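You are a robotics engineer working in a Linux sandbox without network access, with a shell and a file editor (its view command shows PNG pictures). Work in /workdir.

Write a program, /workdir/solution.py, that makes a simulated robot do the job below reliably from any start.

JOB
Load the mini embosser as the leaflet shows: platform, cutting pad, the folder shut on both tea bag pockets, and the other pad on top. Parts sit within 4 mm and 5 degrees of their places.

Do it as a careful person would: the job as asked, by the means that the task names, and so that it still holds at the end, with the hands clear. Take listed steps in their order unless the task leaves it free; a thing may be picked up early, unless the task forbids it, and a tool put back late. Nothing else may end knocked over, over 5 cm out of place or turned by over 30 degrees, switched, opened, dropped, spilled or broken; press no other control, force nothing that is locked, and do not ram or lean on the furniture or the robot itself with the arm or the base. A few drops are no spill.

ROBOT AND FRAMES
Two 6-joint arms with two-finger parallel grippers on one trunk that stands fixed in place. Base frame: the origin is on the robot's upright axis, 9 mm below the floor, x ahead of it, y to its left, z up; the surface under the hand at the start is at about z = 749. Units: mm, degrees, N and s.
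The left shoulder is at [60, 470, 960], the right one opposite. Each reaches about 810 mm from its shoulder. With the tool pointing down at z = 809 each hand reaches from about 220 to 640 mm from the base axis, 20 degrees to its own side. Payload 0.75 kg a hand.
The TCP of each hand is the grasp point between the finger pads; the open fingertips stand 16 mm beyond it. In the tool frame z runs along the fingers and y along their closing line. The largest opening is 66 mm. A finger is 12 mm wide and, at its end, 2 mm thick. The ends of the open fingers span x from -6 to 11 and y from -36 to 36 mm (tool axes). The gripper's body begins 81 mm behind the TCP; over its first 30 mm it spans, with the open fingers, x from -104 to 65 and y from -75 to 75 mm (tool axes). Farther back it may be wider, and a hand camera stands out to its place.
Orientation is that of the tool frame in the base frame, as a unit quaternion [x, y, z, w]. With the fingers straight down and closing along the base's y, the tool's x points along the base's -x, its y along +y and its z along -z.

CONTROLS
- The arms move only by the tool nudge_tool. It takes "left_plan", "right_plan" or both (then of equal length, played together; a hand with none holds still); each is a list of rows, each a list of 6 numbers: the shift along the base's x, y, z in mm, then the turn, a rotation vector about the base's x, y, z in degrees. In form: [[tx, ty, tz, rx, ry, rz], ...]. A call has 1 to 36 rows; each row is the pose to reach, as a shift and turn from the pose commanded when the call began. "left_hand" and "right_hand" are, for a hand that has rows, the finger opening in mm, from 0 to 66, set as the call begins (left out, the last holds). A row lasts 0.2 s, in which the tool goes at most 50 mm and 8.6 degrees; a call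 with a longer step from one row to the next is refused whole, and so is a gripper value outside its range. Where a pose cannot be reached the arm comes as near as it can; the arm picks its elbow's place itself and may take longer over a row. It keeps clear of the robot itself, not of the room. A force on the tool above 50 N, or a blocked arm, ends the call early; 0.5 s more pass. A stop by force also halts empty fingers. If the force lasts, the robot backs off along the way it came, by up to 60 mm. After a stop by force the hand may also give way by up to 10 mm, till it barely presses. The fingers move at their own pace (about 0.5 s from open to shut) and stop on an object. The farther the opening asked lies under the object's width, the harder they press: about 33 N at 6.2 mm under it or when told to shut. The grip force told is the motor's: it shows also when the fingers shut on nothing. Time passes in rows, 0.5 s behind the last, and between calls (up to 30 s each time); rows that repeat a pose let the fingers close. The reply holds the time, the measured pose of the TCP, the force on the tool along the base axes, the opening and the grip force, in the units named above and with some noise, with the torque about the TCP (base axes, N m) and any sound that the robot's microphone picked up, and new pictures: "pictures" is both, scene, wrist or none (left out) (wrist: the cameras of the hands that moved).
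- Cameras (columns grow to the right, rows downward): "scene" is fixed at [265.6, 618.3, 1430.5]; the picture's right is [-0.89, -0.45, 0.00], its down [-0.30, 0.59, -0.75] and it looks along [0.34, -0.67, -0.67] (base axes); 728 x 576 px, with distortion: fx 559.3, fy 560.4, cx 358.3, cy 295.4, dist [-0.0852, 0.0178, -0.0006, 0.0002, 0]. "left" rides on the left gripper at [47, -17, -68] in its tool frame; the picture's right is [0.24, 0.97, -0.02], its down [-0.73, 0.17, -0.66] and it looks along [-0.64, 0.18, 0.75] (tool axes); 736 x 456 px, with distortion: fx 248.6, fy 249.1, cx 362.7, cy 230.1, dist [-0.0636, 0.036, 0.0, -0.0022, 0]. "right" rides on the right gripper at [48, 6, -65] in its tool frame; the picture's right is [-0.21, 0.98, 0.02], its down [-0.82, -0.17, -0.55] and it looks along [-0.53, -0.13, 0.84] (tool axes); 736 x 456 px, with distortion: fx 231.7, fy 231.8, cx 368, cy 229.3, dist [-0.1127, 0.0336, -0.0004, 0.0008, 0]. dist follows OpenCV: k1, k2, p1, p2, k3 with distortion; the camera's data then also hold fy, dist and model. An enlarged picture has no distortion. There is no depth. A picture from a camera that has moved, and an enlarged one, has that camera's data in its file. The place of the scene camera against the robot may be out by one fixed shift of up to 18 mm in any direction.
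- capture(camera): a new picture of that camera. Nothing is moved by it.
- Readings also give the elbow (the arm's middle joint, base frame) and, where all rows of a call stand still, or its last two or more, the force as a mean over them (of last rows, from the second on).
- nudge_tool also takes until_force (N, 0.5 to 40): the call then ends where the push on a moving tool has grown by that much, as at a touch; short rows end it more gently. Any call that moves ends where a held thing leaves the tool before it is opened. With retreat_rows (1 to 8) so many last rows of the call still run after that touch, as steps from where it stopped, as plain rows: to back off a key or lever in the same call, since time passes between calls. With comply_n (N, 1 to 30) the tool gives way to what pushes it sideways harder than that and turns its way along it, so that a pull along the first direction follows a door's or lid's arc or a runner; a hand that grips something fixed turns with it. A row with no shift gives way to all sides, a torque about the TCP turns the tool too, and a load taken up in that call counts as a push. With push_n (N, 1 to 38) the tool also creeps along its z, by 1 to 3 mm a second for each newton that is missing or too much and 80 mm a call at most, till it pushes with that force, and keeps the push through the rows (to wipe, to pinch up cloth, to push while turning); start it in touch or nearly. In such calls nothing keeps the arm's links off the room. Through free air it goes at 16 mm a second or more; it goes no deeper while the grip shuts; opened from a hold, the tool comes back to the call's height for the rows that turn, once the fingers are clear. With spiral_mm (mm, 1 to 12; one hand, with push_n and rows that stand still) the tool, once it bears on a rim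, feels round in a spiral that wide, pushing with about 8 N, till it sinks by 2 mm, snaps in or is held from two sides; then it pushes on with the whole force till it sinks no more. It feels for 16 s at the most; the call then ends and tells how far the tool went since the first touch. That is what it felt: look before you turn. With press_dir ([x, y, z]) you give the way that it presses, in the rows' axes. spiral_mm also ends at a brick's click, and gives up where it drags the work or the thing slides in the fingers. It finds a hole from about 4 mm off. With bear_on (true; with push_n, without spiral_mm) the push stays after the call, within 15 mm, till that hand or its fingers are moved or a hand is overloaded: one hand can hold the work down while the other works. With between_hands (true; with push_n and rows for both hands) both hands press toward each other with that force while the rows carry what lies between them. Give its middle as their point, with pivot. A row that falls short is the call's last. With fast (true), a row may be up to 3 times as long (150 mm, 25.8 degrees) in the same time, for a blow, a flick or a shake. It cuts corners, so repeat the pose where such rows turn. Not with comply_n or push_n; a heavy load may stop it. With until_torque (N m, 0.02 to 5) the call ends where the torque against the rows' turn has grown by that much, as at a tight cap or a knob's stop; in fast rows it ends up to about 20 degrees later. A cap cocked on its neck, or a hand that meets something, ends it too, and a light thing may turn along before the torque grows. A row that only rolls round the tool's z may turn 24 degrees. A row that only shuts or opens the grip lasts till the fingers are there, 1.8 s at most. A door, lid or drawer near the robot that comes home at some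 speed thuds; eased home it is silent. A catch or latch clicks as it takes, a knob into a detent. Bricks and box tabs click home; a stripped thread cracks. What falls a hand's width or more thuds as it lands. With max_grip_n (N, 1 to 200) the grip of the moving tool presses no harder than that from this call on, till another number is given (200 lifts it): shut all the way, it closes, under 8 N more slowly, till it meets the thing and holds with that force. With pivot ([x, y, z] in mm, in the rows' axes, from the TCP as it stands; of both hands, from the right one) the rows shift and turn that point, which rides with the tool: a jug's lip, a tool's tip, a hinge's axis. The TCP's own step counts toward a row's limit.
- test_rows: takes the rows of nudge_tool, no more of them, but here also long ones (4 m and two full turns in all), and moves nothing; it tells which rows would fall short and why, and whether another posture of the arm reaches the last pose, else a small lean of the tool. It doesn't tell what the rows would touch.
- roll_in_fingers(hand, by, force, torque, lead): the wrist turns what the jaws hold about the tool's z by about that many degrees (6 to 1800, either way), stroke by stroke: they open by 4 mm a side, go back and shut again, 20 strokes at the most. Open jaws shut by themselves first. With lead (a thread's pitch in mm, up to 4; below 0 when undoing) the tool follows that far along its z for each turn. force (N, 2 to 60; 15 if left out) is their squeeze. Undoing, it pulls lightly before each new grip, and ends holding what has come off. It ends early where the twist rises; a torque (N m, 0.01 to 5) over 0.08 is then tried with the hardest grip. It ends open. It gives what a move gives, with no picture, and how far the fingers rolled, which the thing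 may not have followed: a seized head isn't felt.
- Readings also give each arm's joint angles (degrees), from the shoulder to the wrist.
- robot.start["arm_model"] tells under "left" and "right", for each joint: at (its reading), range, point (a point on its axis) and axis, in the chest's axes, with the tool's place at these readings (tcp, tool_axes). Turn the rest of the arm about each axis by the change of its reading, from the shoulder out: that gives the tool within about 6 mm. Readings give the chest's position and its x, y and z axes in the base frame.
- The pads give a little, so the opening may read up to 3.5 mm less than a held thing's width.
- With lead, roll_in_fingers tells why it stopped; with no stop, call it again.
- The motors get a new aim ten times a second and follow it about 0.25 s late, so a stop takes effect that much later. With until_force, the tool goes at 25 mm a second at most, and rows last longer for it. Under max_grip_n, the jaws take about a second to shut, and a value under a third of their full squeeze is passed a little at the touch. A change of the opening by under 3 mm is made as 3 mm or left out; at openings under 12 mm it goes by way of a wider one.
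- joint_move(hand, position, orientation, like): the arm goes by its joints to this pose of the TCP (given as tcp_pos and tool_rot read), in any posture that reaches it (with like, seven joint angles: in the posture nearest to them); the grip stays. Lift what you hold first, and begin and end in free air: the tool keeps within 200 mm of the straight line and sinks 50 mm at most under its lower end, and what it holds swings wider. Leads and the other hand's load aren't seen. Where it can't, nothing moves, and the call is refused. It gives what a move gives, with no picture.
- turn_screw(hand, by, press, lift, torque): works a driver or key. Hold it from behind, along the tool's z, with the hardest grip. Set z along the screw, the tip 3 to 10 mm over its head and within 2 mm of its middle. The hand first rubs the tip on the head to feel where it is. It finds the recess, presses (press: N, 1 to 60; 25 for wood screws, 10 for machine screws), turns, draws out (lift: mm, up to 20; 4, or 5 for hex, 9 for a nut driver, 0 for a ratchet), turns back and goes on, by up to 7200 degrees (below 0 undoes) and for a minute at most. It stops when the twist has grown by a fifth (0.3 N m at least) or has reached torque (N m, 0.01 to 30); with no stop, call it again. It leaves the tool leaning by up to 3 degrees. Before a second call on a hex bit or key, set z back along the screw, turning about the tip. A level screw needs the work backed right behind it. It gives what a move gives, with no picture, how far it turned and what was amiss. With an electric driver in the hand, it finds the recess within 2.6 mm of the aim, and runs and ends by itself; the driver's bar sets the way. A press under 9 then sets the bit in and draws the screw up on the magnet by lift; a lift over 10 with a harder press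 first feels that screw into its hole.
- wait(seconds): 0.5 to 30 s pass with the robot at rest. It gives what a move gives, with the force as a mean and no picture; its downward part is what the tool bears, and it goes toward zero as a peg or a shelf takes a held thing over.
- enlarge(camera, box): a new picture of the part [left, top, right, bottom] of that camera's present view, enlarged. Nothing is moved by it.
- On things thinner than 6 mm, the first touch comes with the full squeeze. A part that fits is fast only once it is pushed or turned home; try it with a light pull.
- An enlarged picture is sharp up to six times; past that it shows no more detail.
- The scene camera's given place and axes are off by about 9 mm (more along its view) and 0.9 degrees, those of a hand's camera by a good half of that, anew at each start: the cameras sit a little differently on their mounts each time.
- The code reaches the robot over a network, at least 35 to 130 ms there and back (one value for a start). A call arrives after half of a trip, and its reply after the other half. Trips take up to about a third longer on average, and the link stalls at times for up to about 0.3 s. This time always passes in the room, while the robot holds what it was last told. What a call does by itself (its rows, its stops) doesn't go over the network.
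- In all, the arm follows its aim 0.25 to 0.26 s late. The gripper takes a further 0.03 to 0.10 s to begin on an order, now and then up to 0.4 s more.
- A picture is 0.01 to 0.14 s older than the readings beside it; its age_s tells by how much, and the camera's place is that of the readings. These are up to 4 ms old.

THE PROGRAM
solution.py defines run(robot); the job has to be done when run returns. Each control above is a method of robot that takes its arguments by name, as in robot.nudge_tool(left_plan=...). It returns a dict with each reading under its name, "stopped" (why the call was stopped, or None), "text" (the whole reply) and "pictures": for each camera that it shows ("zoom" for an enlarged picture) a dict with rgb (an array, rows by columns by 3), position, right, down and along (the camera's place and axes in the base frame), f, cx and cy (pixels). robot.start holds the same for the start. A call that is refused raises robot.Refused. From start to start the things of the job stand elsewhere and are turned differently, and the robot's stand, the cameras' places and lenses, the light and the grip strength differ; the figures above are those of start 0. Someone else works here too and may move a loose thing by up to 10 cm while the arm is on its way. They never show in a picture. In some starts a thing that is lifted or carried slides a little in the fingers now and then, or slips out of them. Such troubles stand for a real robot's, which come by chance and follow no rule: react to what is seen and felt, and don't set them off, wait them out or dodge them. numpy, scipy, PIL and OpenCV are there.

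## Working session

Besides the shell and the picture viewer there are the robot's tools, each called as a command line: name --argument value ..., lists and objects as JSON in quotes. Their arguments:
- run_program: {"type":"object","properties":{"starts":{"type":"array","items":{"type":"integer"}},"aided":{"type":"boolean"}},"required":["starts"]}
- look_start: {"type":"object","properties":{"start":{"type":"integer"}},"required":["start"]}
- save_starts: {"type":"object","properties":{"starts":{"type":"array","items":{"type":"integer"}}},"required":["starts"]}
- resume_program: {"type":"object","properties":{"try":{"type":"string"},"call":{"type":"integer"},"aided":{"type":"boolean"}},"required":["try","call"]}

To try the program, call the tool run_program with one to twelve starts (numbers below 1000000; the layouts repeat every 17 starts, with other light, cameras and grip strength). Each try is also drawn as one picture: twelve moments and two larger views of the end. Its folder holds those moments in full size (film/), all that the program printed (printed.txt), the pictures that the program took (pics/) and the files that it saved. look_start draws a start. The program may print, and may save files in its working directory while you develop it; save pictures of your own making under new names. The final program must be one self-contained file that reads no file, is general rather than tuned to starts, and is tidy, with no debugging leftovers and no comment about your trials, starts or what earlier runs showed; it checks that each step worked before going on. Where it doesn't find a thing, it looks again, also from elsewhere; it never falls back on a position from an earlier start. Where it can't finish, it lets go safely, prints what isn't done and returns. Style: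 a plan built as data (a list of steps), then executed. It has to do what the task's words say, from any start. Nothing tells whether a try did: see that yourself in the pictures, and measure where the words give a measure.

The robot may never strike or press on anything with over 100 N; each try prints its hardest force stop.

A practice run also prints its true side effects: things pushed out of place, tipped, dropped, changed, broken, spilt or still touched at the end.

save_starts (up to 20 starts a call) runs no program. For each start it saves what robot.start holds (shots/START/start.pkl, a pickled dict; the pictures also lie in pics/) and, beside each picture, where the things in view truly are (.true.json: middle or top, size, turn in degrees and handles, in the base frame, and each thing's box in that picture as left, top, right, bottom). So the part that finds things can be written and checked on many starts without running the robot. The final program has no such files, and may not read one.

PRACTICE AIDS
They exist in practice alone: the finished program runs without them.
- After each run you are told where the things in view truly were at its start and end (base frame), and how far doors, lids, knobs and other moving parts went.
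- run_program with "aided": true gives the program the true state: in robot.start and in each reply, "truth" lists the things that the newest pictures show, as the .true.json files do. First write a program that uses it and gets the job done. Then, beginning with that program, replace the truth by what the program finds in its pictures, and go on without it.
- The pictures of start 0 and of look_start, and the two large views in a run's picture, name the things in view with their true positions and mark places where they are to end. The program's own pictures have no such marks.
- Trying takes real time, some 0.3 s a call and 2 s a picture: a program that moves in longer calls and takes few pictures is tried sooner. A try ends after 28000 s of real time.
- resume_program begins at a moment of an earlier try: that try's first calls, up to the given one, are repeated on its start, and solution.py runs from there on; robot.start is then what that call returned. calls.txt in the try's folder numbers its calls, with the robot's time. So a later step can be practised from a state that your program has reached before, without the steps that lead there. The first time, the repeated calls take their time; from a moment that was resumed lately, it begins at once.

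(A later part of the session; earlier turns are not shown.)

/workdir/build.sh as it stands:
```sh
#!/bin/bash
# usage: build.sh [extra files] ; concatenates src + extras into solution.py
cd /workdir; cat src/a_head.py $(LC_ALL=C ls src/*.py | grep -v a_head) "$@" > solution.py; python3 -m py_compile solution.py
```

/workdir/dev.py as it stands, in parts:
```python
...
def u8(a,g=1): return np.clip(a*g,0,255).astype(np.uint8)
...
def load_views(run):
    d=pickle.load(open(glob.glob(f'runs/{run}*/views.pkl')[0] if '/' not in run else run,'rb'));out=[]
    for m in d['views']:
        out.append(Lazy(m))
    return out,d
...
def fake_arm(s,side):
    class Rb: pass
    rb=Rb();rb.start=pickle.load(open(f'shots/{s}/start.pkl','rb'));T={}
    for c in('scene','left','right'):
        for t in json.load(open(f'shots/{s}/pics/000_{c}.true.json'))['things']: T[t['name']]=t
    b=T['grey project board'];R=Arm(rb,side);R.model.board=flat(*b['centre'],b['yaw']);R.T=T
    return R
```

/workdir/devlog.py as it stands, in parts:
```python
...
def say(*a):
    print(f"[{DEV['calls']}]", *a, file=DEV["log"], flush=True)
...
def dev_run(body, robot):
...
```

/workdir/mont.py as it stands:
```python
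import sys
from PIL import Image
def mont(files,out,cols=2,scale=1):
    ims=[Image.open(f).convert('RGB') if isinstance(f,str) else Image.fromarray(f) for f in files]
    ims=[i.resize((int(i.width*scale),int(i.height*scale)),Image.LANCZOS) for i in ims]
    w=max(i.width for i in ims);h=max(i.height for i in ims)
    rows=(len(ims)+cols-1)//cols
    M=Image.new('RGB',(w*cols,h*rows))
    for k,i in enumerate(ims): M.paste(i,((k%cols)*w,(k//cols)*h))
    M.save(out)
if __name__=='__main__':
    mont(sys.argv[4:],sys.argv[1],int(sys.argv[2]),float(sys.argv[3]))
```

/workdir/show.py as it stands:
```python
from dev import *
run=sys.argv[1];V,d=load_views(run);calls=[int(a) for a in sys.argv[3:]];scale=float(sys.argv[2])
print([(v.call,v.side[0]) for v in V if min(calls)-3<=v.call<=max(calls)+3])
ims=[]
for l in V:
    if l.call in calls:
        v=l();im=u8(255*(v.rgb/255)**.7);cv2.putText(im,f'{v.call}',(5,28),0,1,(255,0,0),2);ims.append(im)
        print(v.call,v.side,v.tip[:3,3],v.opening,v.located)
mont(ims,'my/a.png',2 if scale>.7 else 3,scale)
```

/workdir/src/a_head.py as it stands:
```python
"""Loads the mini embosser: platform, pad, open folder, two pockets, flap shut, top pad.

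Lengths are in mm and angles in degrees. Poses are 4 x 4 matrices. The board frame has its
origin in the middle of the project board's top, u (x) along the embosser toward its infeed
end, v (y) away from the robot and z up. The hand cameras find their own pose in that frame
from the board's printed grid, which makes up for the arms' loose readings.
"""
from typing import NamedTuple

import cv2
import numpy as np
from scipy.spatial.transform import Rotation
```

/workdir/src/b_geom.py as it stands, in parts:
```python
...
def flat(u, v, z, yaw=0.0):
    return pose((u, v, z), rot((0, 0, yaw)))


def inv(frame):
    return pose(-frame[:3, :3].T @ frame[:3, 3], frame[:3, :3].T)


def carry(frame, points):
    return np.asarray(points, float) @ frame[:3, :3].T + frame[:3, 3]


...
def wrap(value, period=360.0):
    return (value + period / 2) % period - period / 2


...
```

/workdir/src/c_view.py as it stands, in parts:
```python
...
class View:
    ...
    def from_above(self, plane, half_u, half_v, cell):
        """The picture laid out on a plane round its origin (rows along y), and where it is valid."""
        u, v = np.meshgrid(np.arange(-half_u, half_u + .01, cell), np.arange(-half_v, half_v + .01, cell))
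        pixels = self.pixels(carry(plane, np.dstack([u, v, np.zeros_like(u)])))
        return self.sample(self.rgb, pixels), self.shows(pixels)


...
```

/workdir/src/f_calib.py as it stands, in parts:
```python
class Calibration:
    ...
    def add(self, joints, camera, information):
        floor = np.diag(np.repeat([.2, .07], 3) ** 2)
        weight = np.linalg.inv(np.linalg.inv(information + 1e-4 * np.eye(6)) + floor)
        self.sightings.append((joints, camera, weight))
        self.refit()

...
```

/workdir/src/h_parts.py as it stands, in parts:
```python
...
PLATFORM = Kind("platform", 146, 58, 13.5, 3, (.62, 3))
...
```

View /workdir/my/a.png

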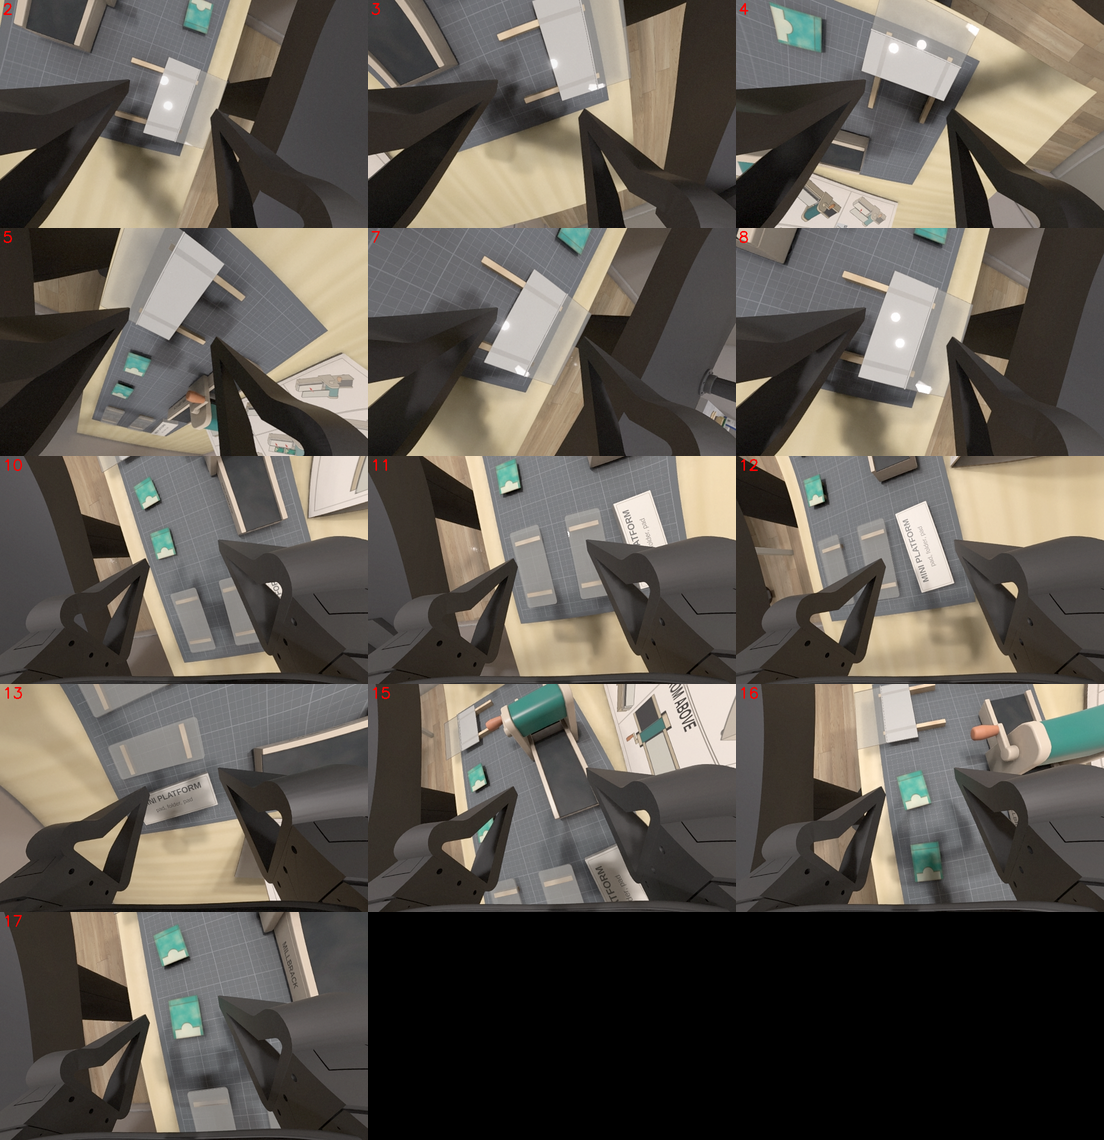

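```bash
cd /workdir && cat > exp13.py <<'E'
def body(robot):
    Z=[[0]*6]
    for a,b in ((66,57.3),(54,42.4),(50,42.4),(62,57.3)):
        for rows in (1,1,1,4,4,4):
            o=[robot.nudge_tool(right_plan=Z*3,left_plan=Z*3,right_hand=a,left_hand=a)]
            o.append(robot.nudge_tool(right_plan=Z*rows,left_plan=Z*rows,right_hand=b,left_hand=b))
            o.append(robot.nudge_tool(right_plan=[[0,0,5,0,0,0]]+Z,left_plan=[[0,0,5,0,0,0]]+Z))
            say(a,b,rows,[r['right_opening'] for r in o],[r['left_opening'] for r in o],round(o[1]['t']-o[0]['t'],1))
def run(robot): dev_run(body, robot)
E
./build.sh devlog.py exp13.py
```

```text
(no output)
```

run_program --starts '[1]' --aided true

```text
start 1: the program ran to its end; ended at 99 s after 72 calls; force stops 0; side effects: none; picture: runs/030_start1/film.png
truly, at the start (base frame, mm): mini platform middle [488.0, -397.0, 752.0], turned -93.0 degrees; mini cutting pad middle [387.0, -361.0, 757.0], turned -94.0 degrees; mini embossing folder middle [292.0, 102.0, 758.0], turned -89.0 degrees; small tea bag pocket middle [291.0, -60.0, 756.0], turned -88.0 degrees; small tea bag pocket middle [284.0, -175.0, 756.0], turned -96.0 degrees; mini cutting pad middle [284.0, -355.0, 757.0], turned -92.0 degrees; mini crank middle [455.0, -53.0, 811.0], turned to -0.0 degrees (shut 0.0, open 360.0); mini folder flap middle [349.0, 103.0, 758.0], turned to 180.0 degrees (shut 0.0, open 180.0); mini embosser middle [475.0, -83.0, 794.0], turned -93.0 degrees; mini roller middle [476.0, -61.0, 764.0], turned to -0.0 degrees (shut 0.0, open 360.0); grey project board middle [396.0, -141.0, 745.0], turned -93.0 degrees; leaflet middle [700.0, -87.0, 866.0], turned -103.0 degrees
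truly, at the end (base frame, mm): mini platform middle [488.0, -397.0, 752.0], turned -93.0 degrees; mini cutting pad middle [387.0, -361.0, 757.0], turned -94.0 degrees; mini embossing folder middle [292.0, 102.0, 758.0], turned -89.0 degrees; small tea bag pocket middle [291.0, -60.0, 756.0], turned -88.0 degrees; small tea bag pocket middle [284.0, -175.0, 756.0], turned -96.0 degrees; mini cutting pad middle [284.0, -355.0, 757.0], turned -92.0 degrees; mini crank middle [455.0, -53.0, 811.0], turned to -0.0 degrees (shut 0.0, open 360.0); mini folder flap middle [349.0, 103.0, 758.0], turned to 180.0 degrees (shut 0.0, open 180.0); mini embosser middle [475.0, -83.0, 794.0], turned -93.0 degrees; mini roller middle [476.0, -61.0, 764.0], turned to -0.0 degrees (shut 0.0, open 360.0); grey project board middle [396.0, -141.0, 745.0], turned -93.0 degrees; leaflet middle [700.0, -87.0, 866.0], turned -103.0 degrees
truly, parts that move: mini crank turns from 0 (shut) to 360 (open) degrees: -0 at the start, -0 to -0 on the way, -0 at the end; mini folder flap turns from 0 (shut) to 180 (open) degrees: 180 at the start, 180 to 180 on the way, 180 at the end; mini roller turns from 0 (shut) to 360 (open) degrees: -0 at the start, -0 to -0 on the way, -0 at the end
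```

```bash
cd /workdir && cat runs/030*/dev.txt; cat > t.py <<'E'
from dev import *
for run in ('028_start1','015_start3','024_start1'):
    V,d=load_views(run);print(run)
    last=None
    for c,n,r in d['replies']:
        if n=='nudge_tool':
            k=(r['right_opening'],r['right_grip_force'])
            if 35<k[0]<62 and (last is None or abs(k[0]-last)>.15): print((c,r['t'],)+k,end=' ')
            last=k[0]
    print()
E
python3 t.py
```

```text
[3] 66 57.3 1 [65.9, 57.0, 57.0] [65.9, 57.0, 57.0] 1.0
[6] 66 57.3 1 [65.9, 57.0, 57.0] [65.9, 57.0, 57.0] 1.0
[9] 66 57.3 1 [65.9, 57.0, 57.0] [65.9, 57.0, 57.0] 1.0
[12] 66 57.3 4 [65.9, 57.0, 57.0] [65.9, 57.0, 57.0] 1.5
[15] 66 57.3 4 [65.9, 57.0, 57.0] [65.9, 57.0, 57.0] 1.8
[18] 66 57.3 4 [65.9, 57.0, 57.0] [65.9, 57.0, 57.0] 1.6
[21] 54 42.4 1 [54.0, 42.0, 42.0] [54.0, 42.0, 42.0] 1.0
[24] 54 42.4 1 [54.0, 42.0, 42.0] [54.0, 42.0, 42.0] 1.0
[27] 54 42.4 1 [54.0, 42.0, 42.0] [54.0, 42.0, 42.0] 1.0
[30] 54 42.4 4 [54.0, 42.0, 42.0] [54.0, 42.0, 42.0] 1.5
[33] 54 42.4 4 [54.0, 42.0, 42.0] [54.0, 42.0, 42.0] 1.4
[36] 54 42.4 4 [54.0, 42.0, 42.0] [54.0, 42.0, 42.0] 1.6
[39] 50 42.4 1 [50.0, 42.0, 42.0] [50.0, 42.0, 42.0] 0.9
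[42] 50 42.4 1 [50.0, 42.0, 42.0] [50.0, 42.0, 42.0] 1.0
[45] 50 42.4 1 [50.0, 42.0, 42.0] [50.0, 42.0, 42.0] 1.0
[48] 50 42.4 4 [50.0, 42.0, 42.0] [50.0, 42.0, 42.0] 1.6
[51] 50 42.4 4 [50.0, 42.0, 42.0] [50.0, 42.0, 42.0] 1.4
[54] 50 42.4 4 [50.0, 42.0, 42.0] [50.0, 42.0, 42.0] 1.6
[57] 62 57.3 1 [62.0, 57.0, 57.0] [62.0, 57.0, 57.0] 0.9
[60] 62 57.3 1 [62.0, 57.0, 57.0] [62.0, 57.0, 57.0] 0.8
[63] 62 57.3 1 [62.0, 57.0, 57.0] [62.0, 57.0, 57.0] 1.0
[66] 62 57.3 4 [62.0, 57.0, 57.0] [62.0, 57.0, 57.0] 1.5
[69] 62 57.3 4 [62.0, 57.0, 57.0] [62.0, 57.0, 57.0] 1.6
[72] 62 57.3 4 [62.0, 57.0, 57.0] [62.0, 57.0, 57.0] 1.6
[72] cpu 0.09479928300000001
028_start1
(2, 185.6, 54.0, 0.2) (7, 193.8, 42.1, 0.9) (16, 205.5, 47.0, 0.0) (20, 212.1, 54.0, 0.2) (28, 224.7, 42.1, 0.5) (30, 229.2, 42.3, 0.4) (39, 238.4, 47.3, 0.0) (65, 277.7, 55.6, 2.4) (66, 279.3, 58.0, 0.1) 
015_start3
(24, 79.6, 57.3, 32.4) (26, 83.8, 50.4, 0.0) 
024_start1
(15, 148.2, 39.9, 0.0) (38, 185.6, 54.0, 0.0) (46, 197.6, 43.1, 0.0) (53, 208.9, 42.8, 0.0) (56, 211.1, 49.0, 0.1) (60, 217.7, 54.0, 0.0) (65, 226.2, 43.3, 0.6) (77, 240.6, 49.1, 0.0) 
```

```bash
cd /workdir && cat > exp13.py <<'E'
def body(robot):
    Z=[[0]*6]
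    for a,b in ((66,57.5),(66,57.6),(66,57.8),(66,56.6),(66,56.4),(66,43.4),(66,42.6),(66,42.8),(58,57.6),(58,57.3),(58,57),(58,56.8),(58,56.6),(58,56.4),(58,56),(58,55.4),(44,43.4),(44,43),(44,42.6),(44,42.4),(44,42),(44,45),(44,46)):
        robot.nudge_tool(right_plan=Z*2,right_hand=a-10)
        o=[robot.nudge_tool(right_plan=Z*2,right_hand=a)]
        o.append(robot.nudge_tool(right_plan=Z*2,right_hand=b))
        o.append(robot.nudge_tool(right_plan=[[0,0,5,0,0,0]]+Z))
        o.append(robot.nudge_tool(right_plan=[[0,0,5,0,0,0]]+Z))
        say(a,b,[r['right_opening'] for r in o])
def run(robot): dev_run(body, robot)
E
./build.sh devlog.py exp13.py
```

```text
(no output)
```

run_program --starts '[1]' --aided true

```text
start 1: the program ran to its end; ended at 131 s after 115 calls; force stops 0; side effects: none; picture: runs/031_start1/film.png
truly, at the start (base frame, mm): mini platform middle [488.0, -397.0, 752.0], turned -93.0 degrees; mini cutting pad middle [387.0, -361.0, 757.0], turned -94.0 degrees; mini embossing folder middle [292.0, 102.0, 758.0], turned -89.0 degrees; small tea bag pocket middle [291.0, -60.0, 756.0], turned -88.0 degrees; small tea bag pocket middle [284.0, -175.0, 756.0], turned -96.0 degrees; mini cutting pad middle [284.0, -355.0, 757.0], turned -92.0 degrees; mini crank middle [455.0, -53.0, 811.0], turned to -0.0 degrees (shut 0.0, open 360.0); mini folder flap middle [349.0, 103.0, 758.0], turned to 180.0 degrees (shut 0.0, open 180.0); mini embosser middle [475.0, -83.0, 794.0], turned -93.0 degrees; mini roller middle [476.0, -61.0, 764.0], turned to -0.0 degrees (shut 0.0, open 360.0); grey project board middle [396.0, -141.0, 745.0], turned -93.0 degrees; leaflet middle [700.0, -87.0, 866.0], turned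 -103.0 degrees
truly, at the end (base frame, mm): mini platform middle [488.0, -397.0, 752.0], turned -93.0 degrees; mini cutting pad middle [387.0, -361.0, 757.0], turned -94.0 degrees; mini embossing folder middle [292.0, 102.0, 758.0], turned -89.0 degrees; small tea bag pocket middle [291.0, -60.0, 756.0], turned -88.0 degrees; small tea bag pocket middle [284.0, -175.0, 756.0], turned -96.0 degrees; mini cutting pad middle [284.0, -355.0, 757.0], turned -92.0 degrees; mini crank middle [455.0, -53.0, 811.0], turned to -0.0 degrees (shut 0.0, open 360.0); mini folder flap middle [349.0, 103.0, 758.0], turned to 180.0 degrees (shut 0.0, open 180.0); mini embosser middle [475.0, -83.0, 794.0], turned -93.0 degrees; mini roller middle [476.0, -61.0, 764.0], turned to -0.0 degrees (shut 0.0, open 360.0); grey project board middle [396.0, -141.0, 745.0], turned -93.0 degrees; leaflet middle [700.0, -87.0, 866.0], turned -103.0 degrees
truly, parts that move: mini crank turns from 0 (shut) to 360 (open) degrees: -0 at the start, -0 to -0 on the way, -0 at the end; mini folder flap turns from 0 (shut) to 180 (open) degrees: 180 at the start, 180 to 180 on the way, 180 at the end; mini roller turns from 0 (shut) to 360 (open) degrees: -0 at the start, -0 to -0 on the way, -0 at the end
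```

```bash
cd /workdir && cat runs/031*/dev.txt
```

```text
[5] 66 57.5 [65.9, 57.0, 57.0, 57.0]
[10] 66 57.6 [65.9, 58.0, 58.0, 58.0]
[15] 66 57.8 [65.9, 58.0, 58.0, 58.0]
[20] 66 56.6 [65.9, 57.0, 57.0, 57.0]
[25] 66 56.4 [65.9, 56.0, 56.0, 56.0]
[30] 66 43.4 [65.9, 43.0, 43.0, 43.0]
[35] 66 42.6 [65.9, 43.0, 43.0, 43.0]
[40] 66 42.8 [65.9, 43.0, 43.0, 43.0]
[45] 58 57.6 [58.0, 58.0, 58.0, 58.0]
[50] 58 57.3 [58.0, 58.0, 58.0, 58.0]
[55] 58 57 [58.0, 58.0, 58.0, 58.0]
[60] 58 56.8 [58.0, 58.0, 58.0, 58.0]
[65] 58 56.6 [58.0, 58.0, 58.0, 58.0]
[70] 58 56.4 [58.0, 58.0, 58.0, 58.0]
[75] 58 56 [58.0, 55.0, 55.0, 55.0]
[80] 58 55.4 [58.0, 55.0, 55.0, 55.0]
[85] 44 43.4 [44.0, 44.0, 44.0, 44.0]
[90] 44 43 [44.0, 44.0, 44.0, 44.0]
[95] 44 42.6 [44.0, 44.0, 44.0, 44.0]
[100] 44 42.4 [44.0, 44.0, 44.0, 44.0]
[105] 44 42 [44.0, 41.0, 41.0, 41.0]
[110] 44 45 [44.0, 44.0, 44.0, 44.0]
[115] 44 46 [44.0, 47.0, 47.0, 47.0]
[115] cpu 0.13743865099999997
```

```bash
cd /workdir && cat > t.py <<'E'
from dev import *
for run in sorted(glob.glob('runs/*/views.pkl')):
    V,d=load_views(run)
    R=[(c,r['t'],r['right_opening'],r['right_grip_force']) for c,n,r in d['replies'] if n=='nudge_tool']
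    for i,k in enumerate(R):
        if k[2] in(41.2,55.6): print(run,R[i-5:i+4])
V,d=load_views('028_start1')
print([r['text'] for c,n,r in d['replies'] if c==65])
E
python3 t.py; python3 show.py 028_start1 0.66 58 59 60 61 62 63 64 65 66
```

```text
runs/012_start3/views.pkl [(78, 146.1, 54.4, 0.1), (79, 147.2, 54.4, 0.0), (80, 148.2, 54.4, 0.0), (81, 150.2, 41.8, 1.2), (82, 151.5, 41.8, 1.7), (83, 153.4, 41.2, 0.2), (84, 155.0, 54.2, 0.0), (85, 156.5, 54.2, 0.1), (86, 157.7, 54.2, 0.2)]
runs/012_start3/views.pkl [(100, 181.9, 53.8, 0.0), (101, 183.1, 53.8, 0.0), (102, 184.7, 53.8, 0.2), (103, 185.8, 53.8, 0.1), (104, 186.8, 53.8, 0.1), (105, 188.9, 41.2, 0.8), (106, 190.3, 41.2, 0.9), (107, 192.1, 41.2, 0.4), (110, 197.8, 41.2, 0.5)]
runs/012_start3/views.pkl [(101, 183.1, 53.8, 0.0), (102, 184.7, 53.8, 0.2), (103, 185.8, 53.8, 0.1), (104, 186.8, 53.8, 0.1), (105, 188.9, 41.2, 0.8), (106, 190.3, 41.2, 0.9), (107, 192.1, 41.2, 0.4), (110, 197.8, 41.2, 0.5), (111, 199.4, 54.2, 0.1)]
runs/012_start3/views.pkl [(102, 184.7, 53.8, 0.2), (103, 185.8, 53.8, 0.1), (104, 186.8, 53.8, 0.1), (105, 188.9, 41.2, 0.8), (106, 190.3, 41.2, 0.9), (107, 192.1, 41.2, 0.4), (110, 197.8, 41.2, 0.5), (111, 199.4, 54.2, 0.1), (112, 201.1, 54.2, 0.1)]
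runs/012_start3/views.pkl [(103, 185.8, 53.8, 0.1), (104, 186.8, 53.8, 0.1), (105, 188.9, 41.2, 0.8), (106, 190.3, 41.2, 0.9), (107, 192.1, 41.2, 0.4), (110, 197.8, 41.2, 0.5), (111, 199.4, 54.2, 0.1), (112, 201.1, 54.2, 0.1), (113, 202.7, 54.2, 0.1)]
runs/012_start3/views.pkl [(161, 285.1, 53.8, 0.0), (162, 286.0, 53.5, 0.0), (163, 287.6, 53.8, 0.0), (164, 288.7, 53.8, 0.2), (165, 289.7, 53.5, 0.0), (166, 291.8, 41.2, 1.2), (167, 293.1, 41.2, 1.6), (168, 294.8, 40.9, 0.2), (171, 300.7, 40.9, 0.9)]
runs/012_start3/views.pkl [(162, 286.0, 53.5, 0.0), (163, 287.6, 53.8, 0.0), (164, 288.7, 53.8, 0.2), (165, 289.7, 53.5, 0.0), (166, 291.8, 41.2, 1.2), (167, 293.1, 41.2, 1.6), (168, 294.8, 40.9, 0.2), (171, 300.7, 40.9, 0.9), (172, 302.1, 54.0, 0.0)]
runs/014_start3/views.pkl [(124, 221.5, 53.8, 0.0), (125, 223.7, 53.8, 0.0), (126, 224.7, 53.8, 0.0), (127, 226.0, 53.8, 0.0), (128, 227.0, 53.8, 0.0), (129, 228.1, 41.2, 1.2), (130, 230.1, 44.1, 0.1), (131, 233.1, 44.1, 0.0), (132, 234.6, 44.1, 0.1)]
runs/028_start1/views.pkl [(60, 272.4, 65.5, 0.0), (61, 273.6, 65.5, 0.1), (62, 274.6, 65.5, 0.0), (63, 275.7, 65.5, 0.1), (64, 276.9, 65.5, 0.0), (65, 277.7, 55.6, 2.4), (66, 279.3, 58.0, 0.1), (67, 283.0, 58.0, 0.1), (68, 284.9, 58.0, 0.1)]
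["t: 277.7\nleft_tcp_pos: [358.3, 172.1, 912.0]\nleft_tool_rot: [-0.455, 0.872, -0.067, -0.168]\nleft_force: [11.0, -7.7, -1.3]\nleft_mean force: [10.75, -7.67, -1.42]\nleft_torque: [0.01, 0.12, -0.04]\nleft_opening: 30.0\nleft_grip_force: 0.0\nleft_joint angles: [35.3, 18.3, 0.0, 96.9, 22.4, 68.5, 81.4]\nleft_elbow: [183.0, 383.0, 1226.1]\nright_tcp_pos: [283.9, -366.1, 766.0]\nright_tool_rot: [0.671, 0.649, 0.259, -0.247]\nright_force: [-2.5, -0.6, -4.9]\nright_mean force: [-3.76, -1.37, -4.07]\nright_torque: [0.3, 0.06, 0.11]\nright_opening: 55.6\nright_grip_force: 2.4\nright_joint angles: [-7.7, 23.6, 0.0, 147.6, 75.2, 43.5, 12.2]\nright_elbow: [232.9, -492.9, 1210.9]\nright joints allow a turn about the tool's z of: [60.0, -180.0]\nchest position: [-0.1, 0.1, 959.9]\nchest axes: [[1.0, 0.0, 0.0], [0.0, 1.0, 0.0], [0.0, 0.0, 1.0]]"]
[(56, 'r'), (66, 'r'), (67, 'r')]
66 right [218.64 -97.37  60.58] 58.0 True
```

save_starts --starts '[101,2002,30003,400004,555555,987654]'

```text
shots/101: start.pkl, pics/000_scene.true.json, pics/000_right.true.json, pics/000_left.true.json
shots/2002: start.pkl, pics/000_scene.true.json, pics/000_right.true.json, pics/000_left.true.json
shots/30003: start.pkl, pics/000_scene.true.json, pics/000_right.true.json, pics/000_left.true.json
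shots/400004: start.pkl, pics/000_scene.true.json, pics/000_right.true.json, pics/000_left.true.json
shots/555555: start.pkl, pics/000_scene.true.json, pics/000_right.true.json, pics/000_left.true.json
shots/987654: start.pkl, pics/000_scene.true.json, pics/000_right.true.json, pics/000_left.true.json
```

```bash
cd /workdir
cat > t.py <<'E'
from dev import *
import collections
S=collections.defaultdict(set)
for d in glob.glob('shots/*'):
    s=d.split('/')[1];R=fake_arm(s,'right');B=inv(R.model.board)
    for n,t in R.T.items():
        if 'size' in t and n!='leaflet': S[n].add(tuple(t['size']))
        if n=='mini embosser': S['pos'].add(tuple(carry(B,t['centre']).round().tolist())+(t['yaw']-R.T['grey project board']['yaw'],))
        if n=='mini crank': S['crank'].add(t['now'])
        if n=='mini folder flap': S['flap'].add(t['now'])
    if int(s)>19: print(s,int(s)%17,[(n[5:12],carry(B,t['centre']).round().tolist(),wrap(t['yaw']-R.T['grey project board']['yaw'])) for n,t in R.T.items() if n in('mini platform','mini embossing folder')])
for k,v in S.items(): print(k,v)
E
python3 t.py
```

```text
987654 5 [('platfor', [226.0, 83.0, 7.0], -3.0), ('embossi', [-235.0, -117.0, 13.0], 0.0)]
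555555 12 [('platfor', [167.0, 97.0, 7.0], 166.0), ('embossi', [-236.0, -115.0, 13.0], 0.0)]
30003 15 [('platfor', [278.0, 148.0, 7.0], -79.0), ('embossi', [-233.0, -117.0, 13.0], -165.0)]
2002 13 [('platfor', [213.0, 92.0, 7.0], 176.0), ('embossi', [-238.0, -118.0, 14.0], -9.0)]
101 16 [('platfor', [48.0, -26.0, 7.0], -176.0), ('embossi', [-236.0, -113.0, 13.0], -3.0)]
400004 11 [('platfor', [221.0, 86.0, 7.0], -178.0), ('embossi', [-233.0, -113.0, 14.0], -171.0)]
mini platform {(146.0, 58.0, 14.0)}
mini cutting pad {(146.0, 58.0, 3.0)}
mini embossing folder {(132.0, 56.0, 2.0)}
small tea bag pocket {(58.0, 44.0, 1.0)}
crank {-0.0}
flap {180.0}
mini embosser {(275.0, 101.0, 98.0)}
pos {(-63.0, 75.0, 49.0, 0.0), (-62.0, 76.0, 49.0, 0.0), (-63.0, 76.0, 49.0, 0.0), (-62.0, 75.0, 49.0, 0.0), (-61.0, 75.0, 49.0, 0.0), (-61.0, 76.0, 49.0, 0.0)}
grey project board {(660.0, 320.0, 24.0)}
```

```bash
cd /workdir && cat >> dev.py <<'E'
KINDS={'mini platform':'PLATFORM','mini cutting pad':'PAD','mini embossing folder':'FOLDER','small tea bag pocket':'POCKET'}
def truths(truth,d):
    b=[t for t in d['start']['truth'] if 'board' in t['name']][0];B=inv(flat(*b['centre'],b['yaw']));out=[]
    for t in truth or []:
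        if t['name'] in KINDS:
            k=globals()[KINDS[t['name']]];c=carry(B,t['centre'])
            out.append((k,flat(c[0],c[1],c[2]+k.thickness/2,wrap(t['yaw']-b['yaw'])),t['tilt']))
    return out
def rect(v,P,hu,hv,cell=.4):
    im,ok=v.from_above(P,hu,hv,cell);return u8(im*(.4+.6*ok[...,None]))[::-1].copy()
E
cat > t.py <<'E'
from dev import *
ims=[]
for run,calls in (('029_start3',(12,35,54)),('029_start6',(12,34,54)),('029_start0',(12,33,49)),('028_start1',(17,40,56))):
    V,d=load_views(run);print([l.call for l in V])
    for c in calls:
        v=min(V,key=lambda l:abs(l.call-c-.4))()
        P=[p for k,p,t in truths(v.truth,d) if k is PLATFORM][0] if c==12 else flat(15,75,46.7)
        ims.append(rect(v,P,95,50))
mont(ims,'my/a.png',3,1)
E
python3 t.py
```

```text
[1, 2, 3, 4, 5, 7, 8, 10, 11, 12, 13, 15, 16, 17, 19, 26, 27, 29, 34, 37, 40, 45, 46, 50, 53, 56, 59, 61, 64, 66, 68]
[1, 2, 3, 4, 5, 7, 8, 10, 11, 12, 13, 15, 16, 17, 19, 24, 25, 28, 31, 34, 37, 44, 45, 48, 51, 54, 57, 59, 64, 66, 68, 71]
[1, 2, 3, 4, 5, 7, 8, 10, 11, 12, 13, 15, 16, 17, 19, 25, 26, 28, 30, 33, 36, 40, 41, 43, 46, 49, 52, 54, 57, 59, 61, 63]
[2, 4, 8, 9, 12, 14, 17, 20, 22, 29, 30, 33, 37, 40, 42, 43, 45, 47, 49, 51, 54, 56, 66, 67, 71, 77, 80, 82]
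```

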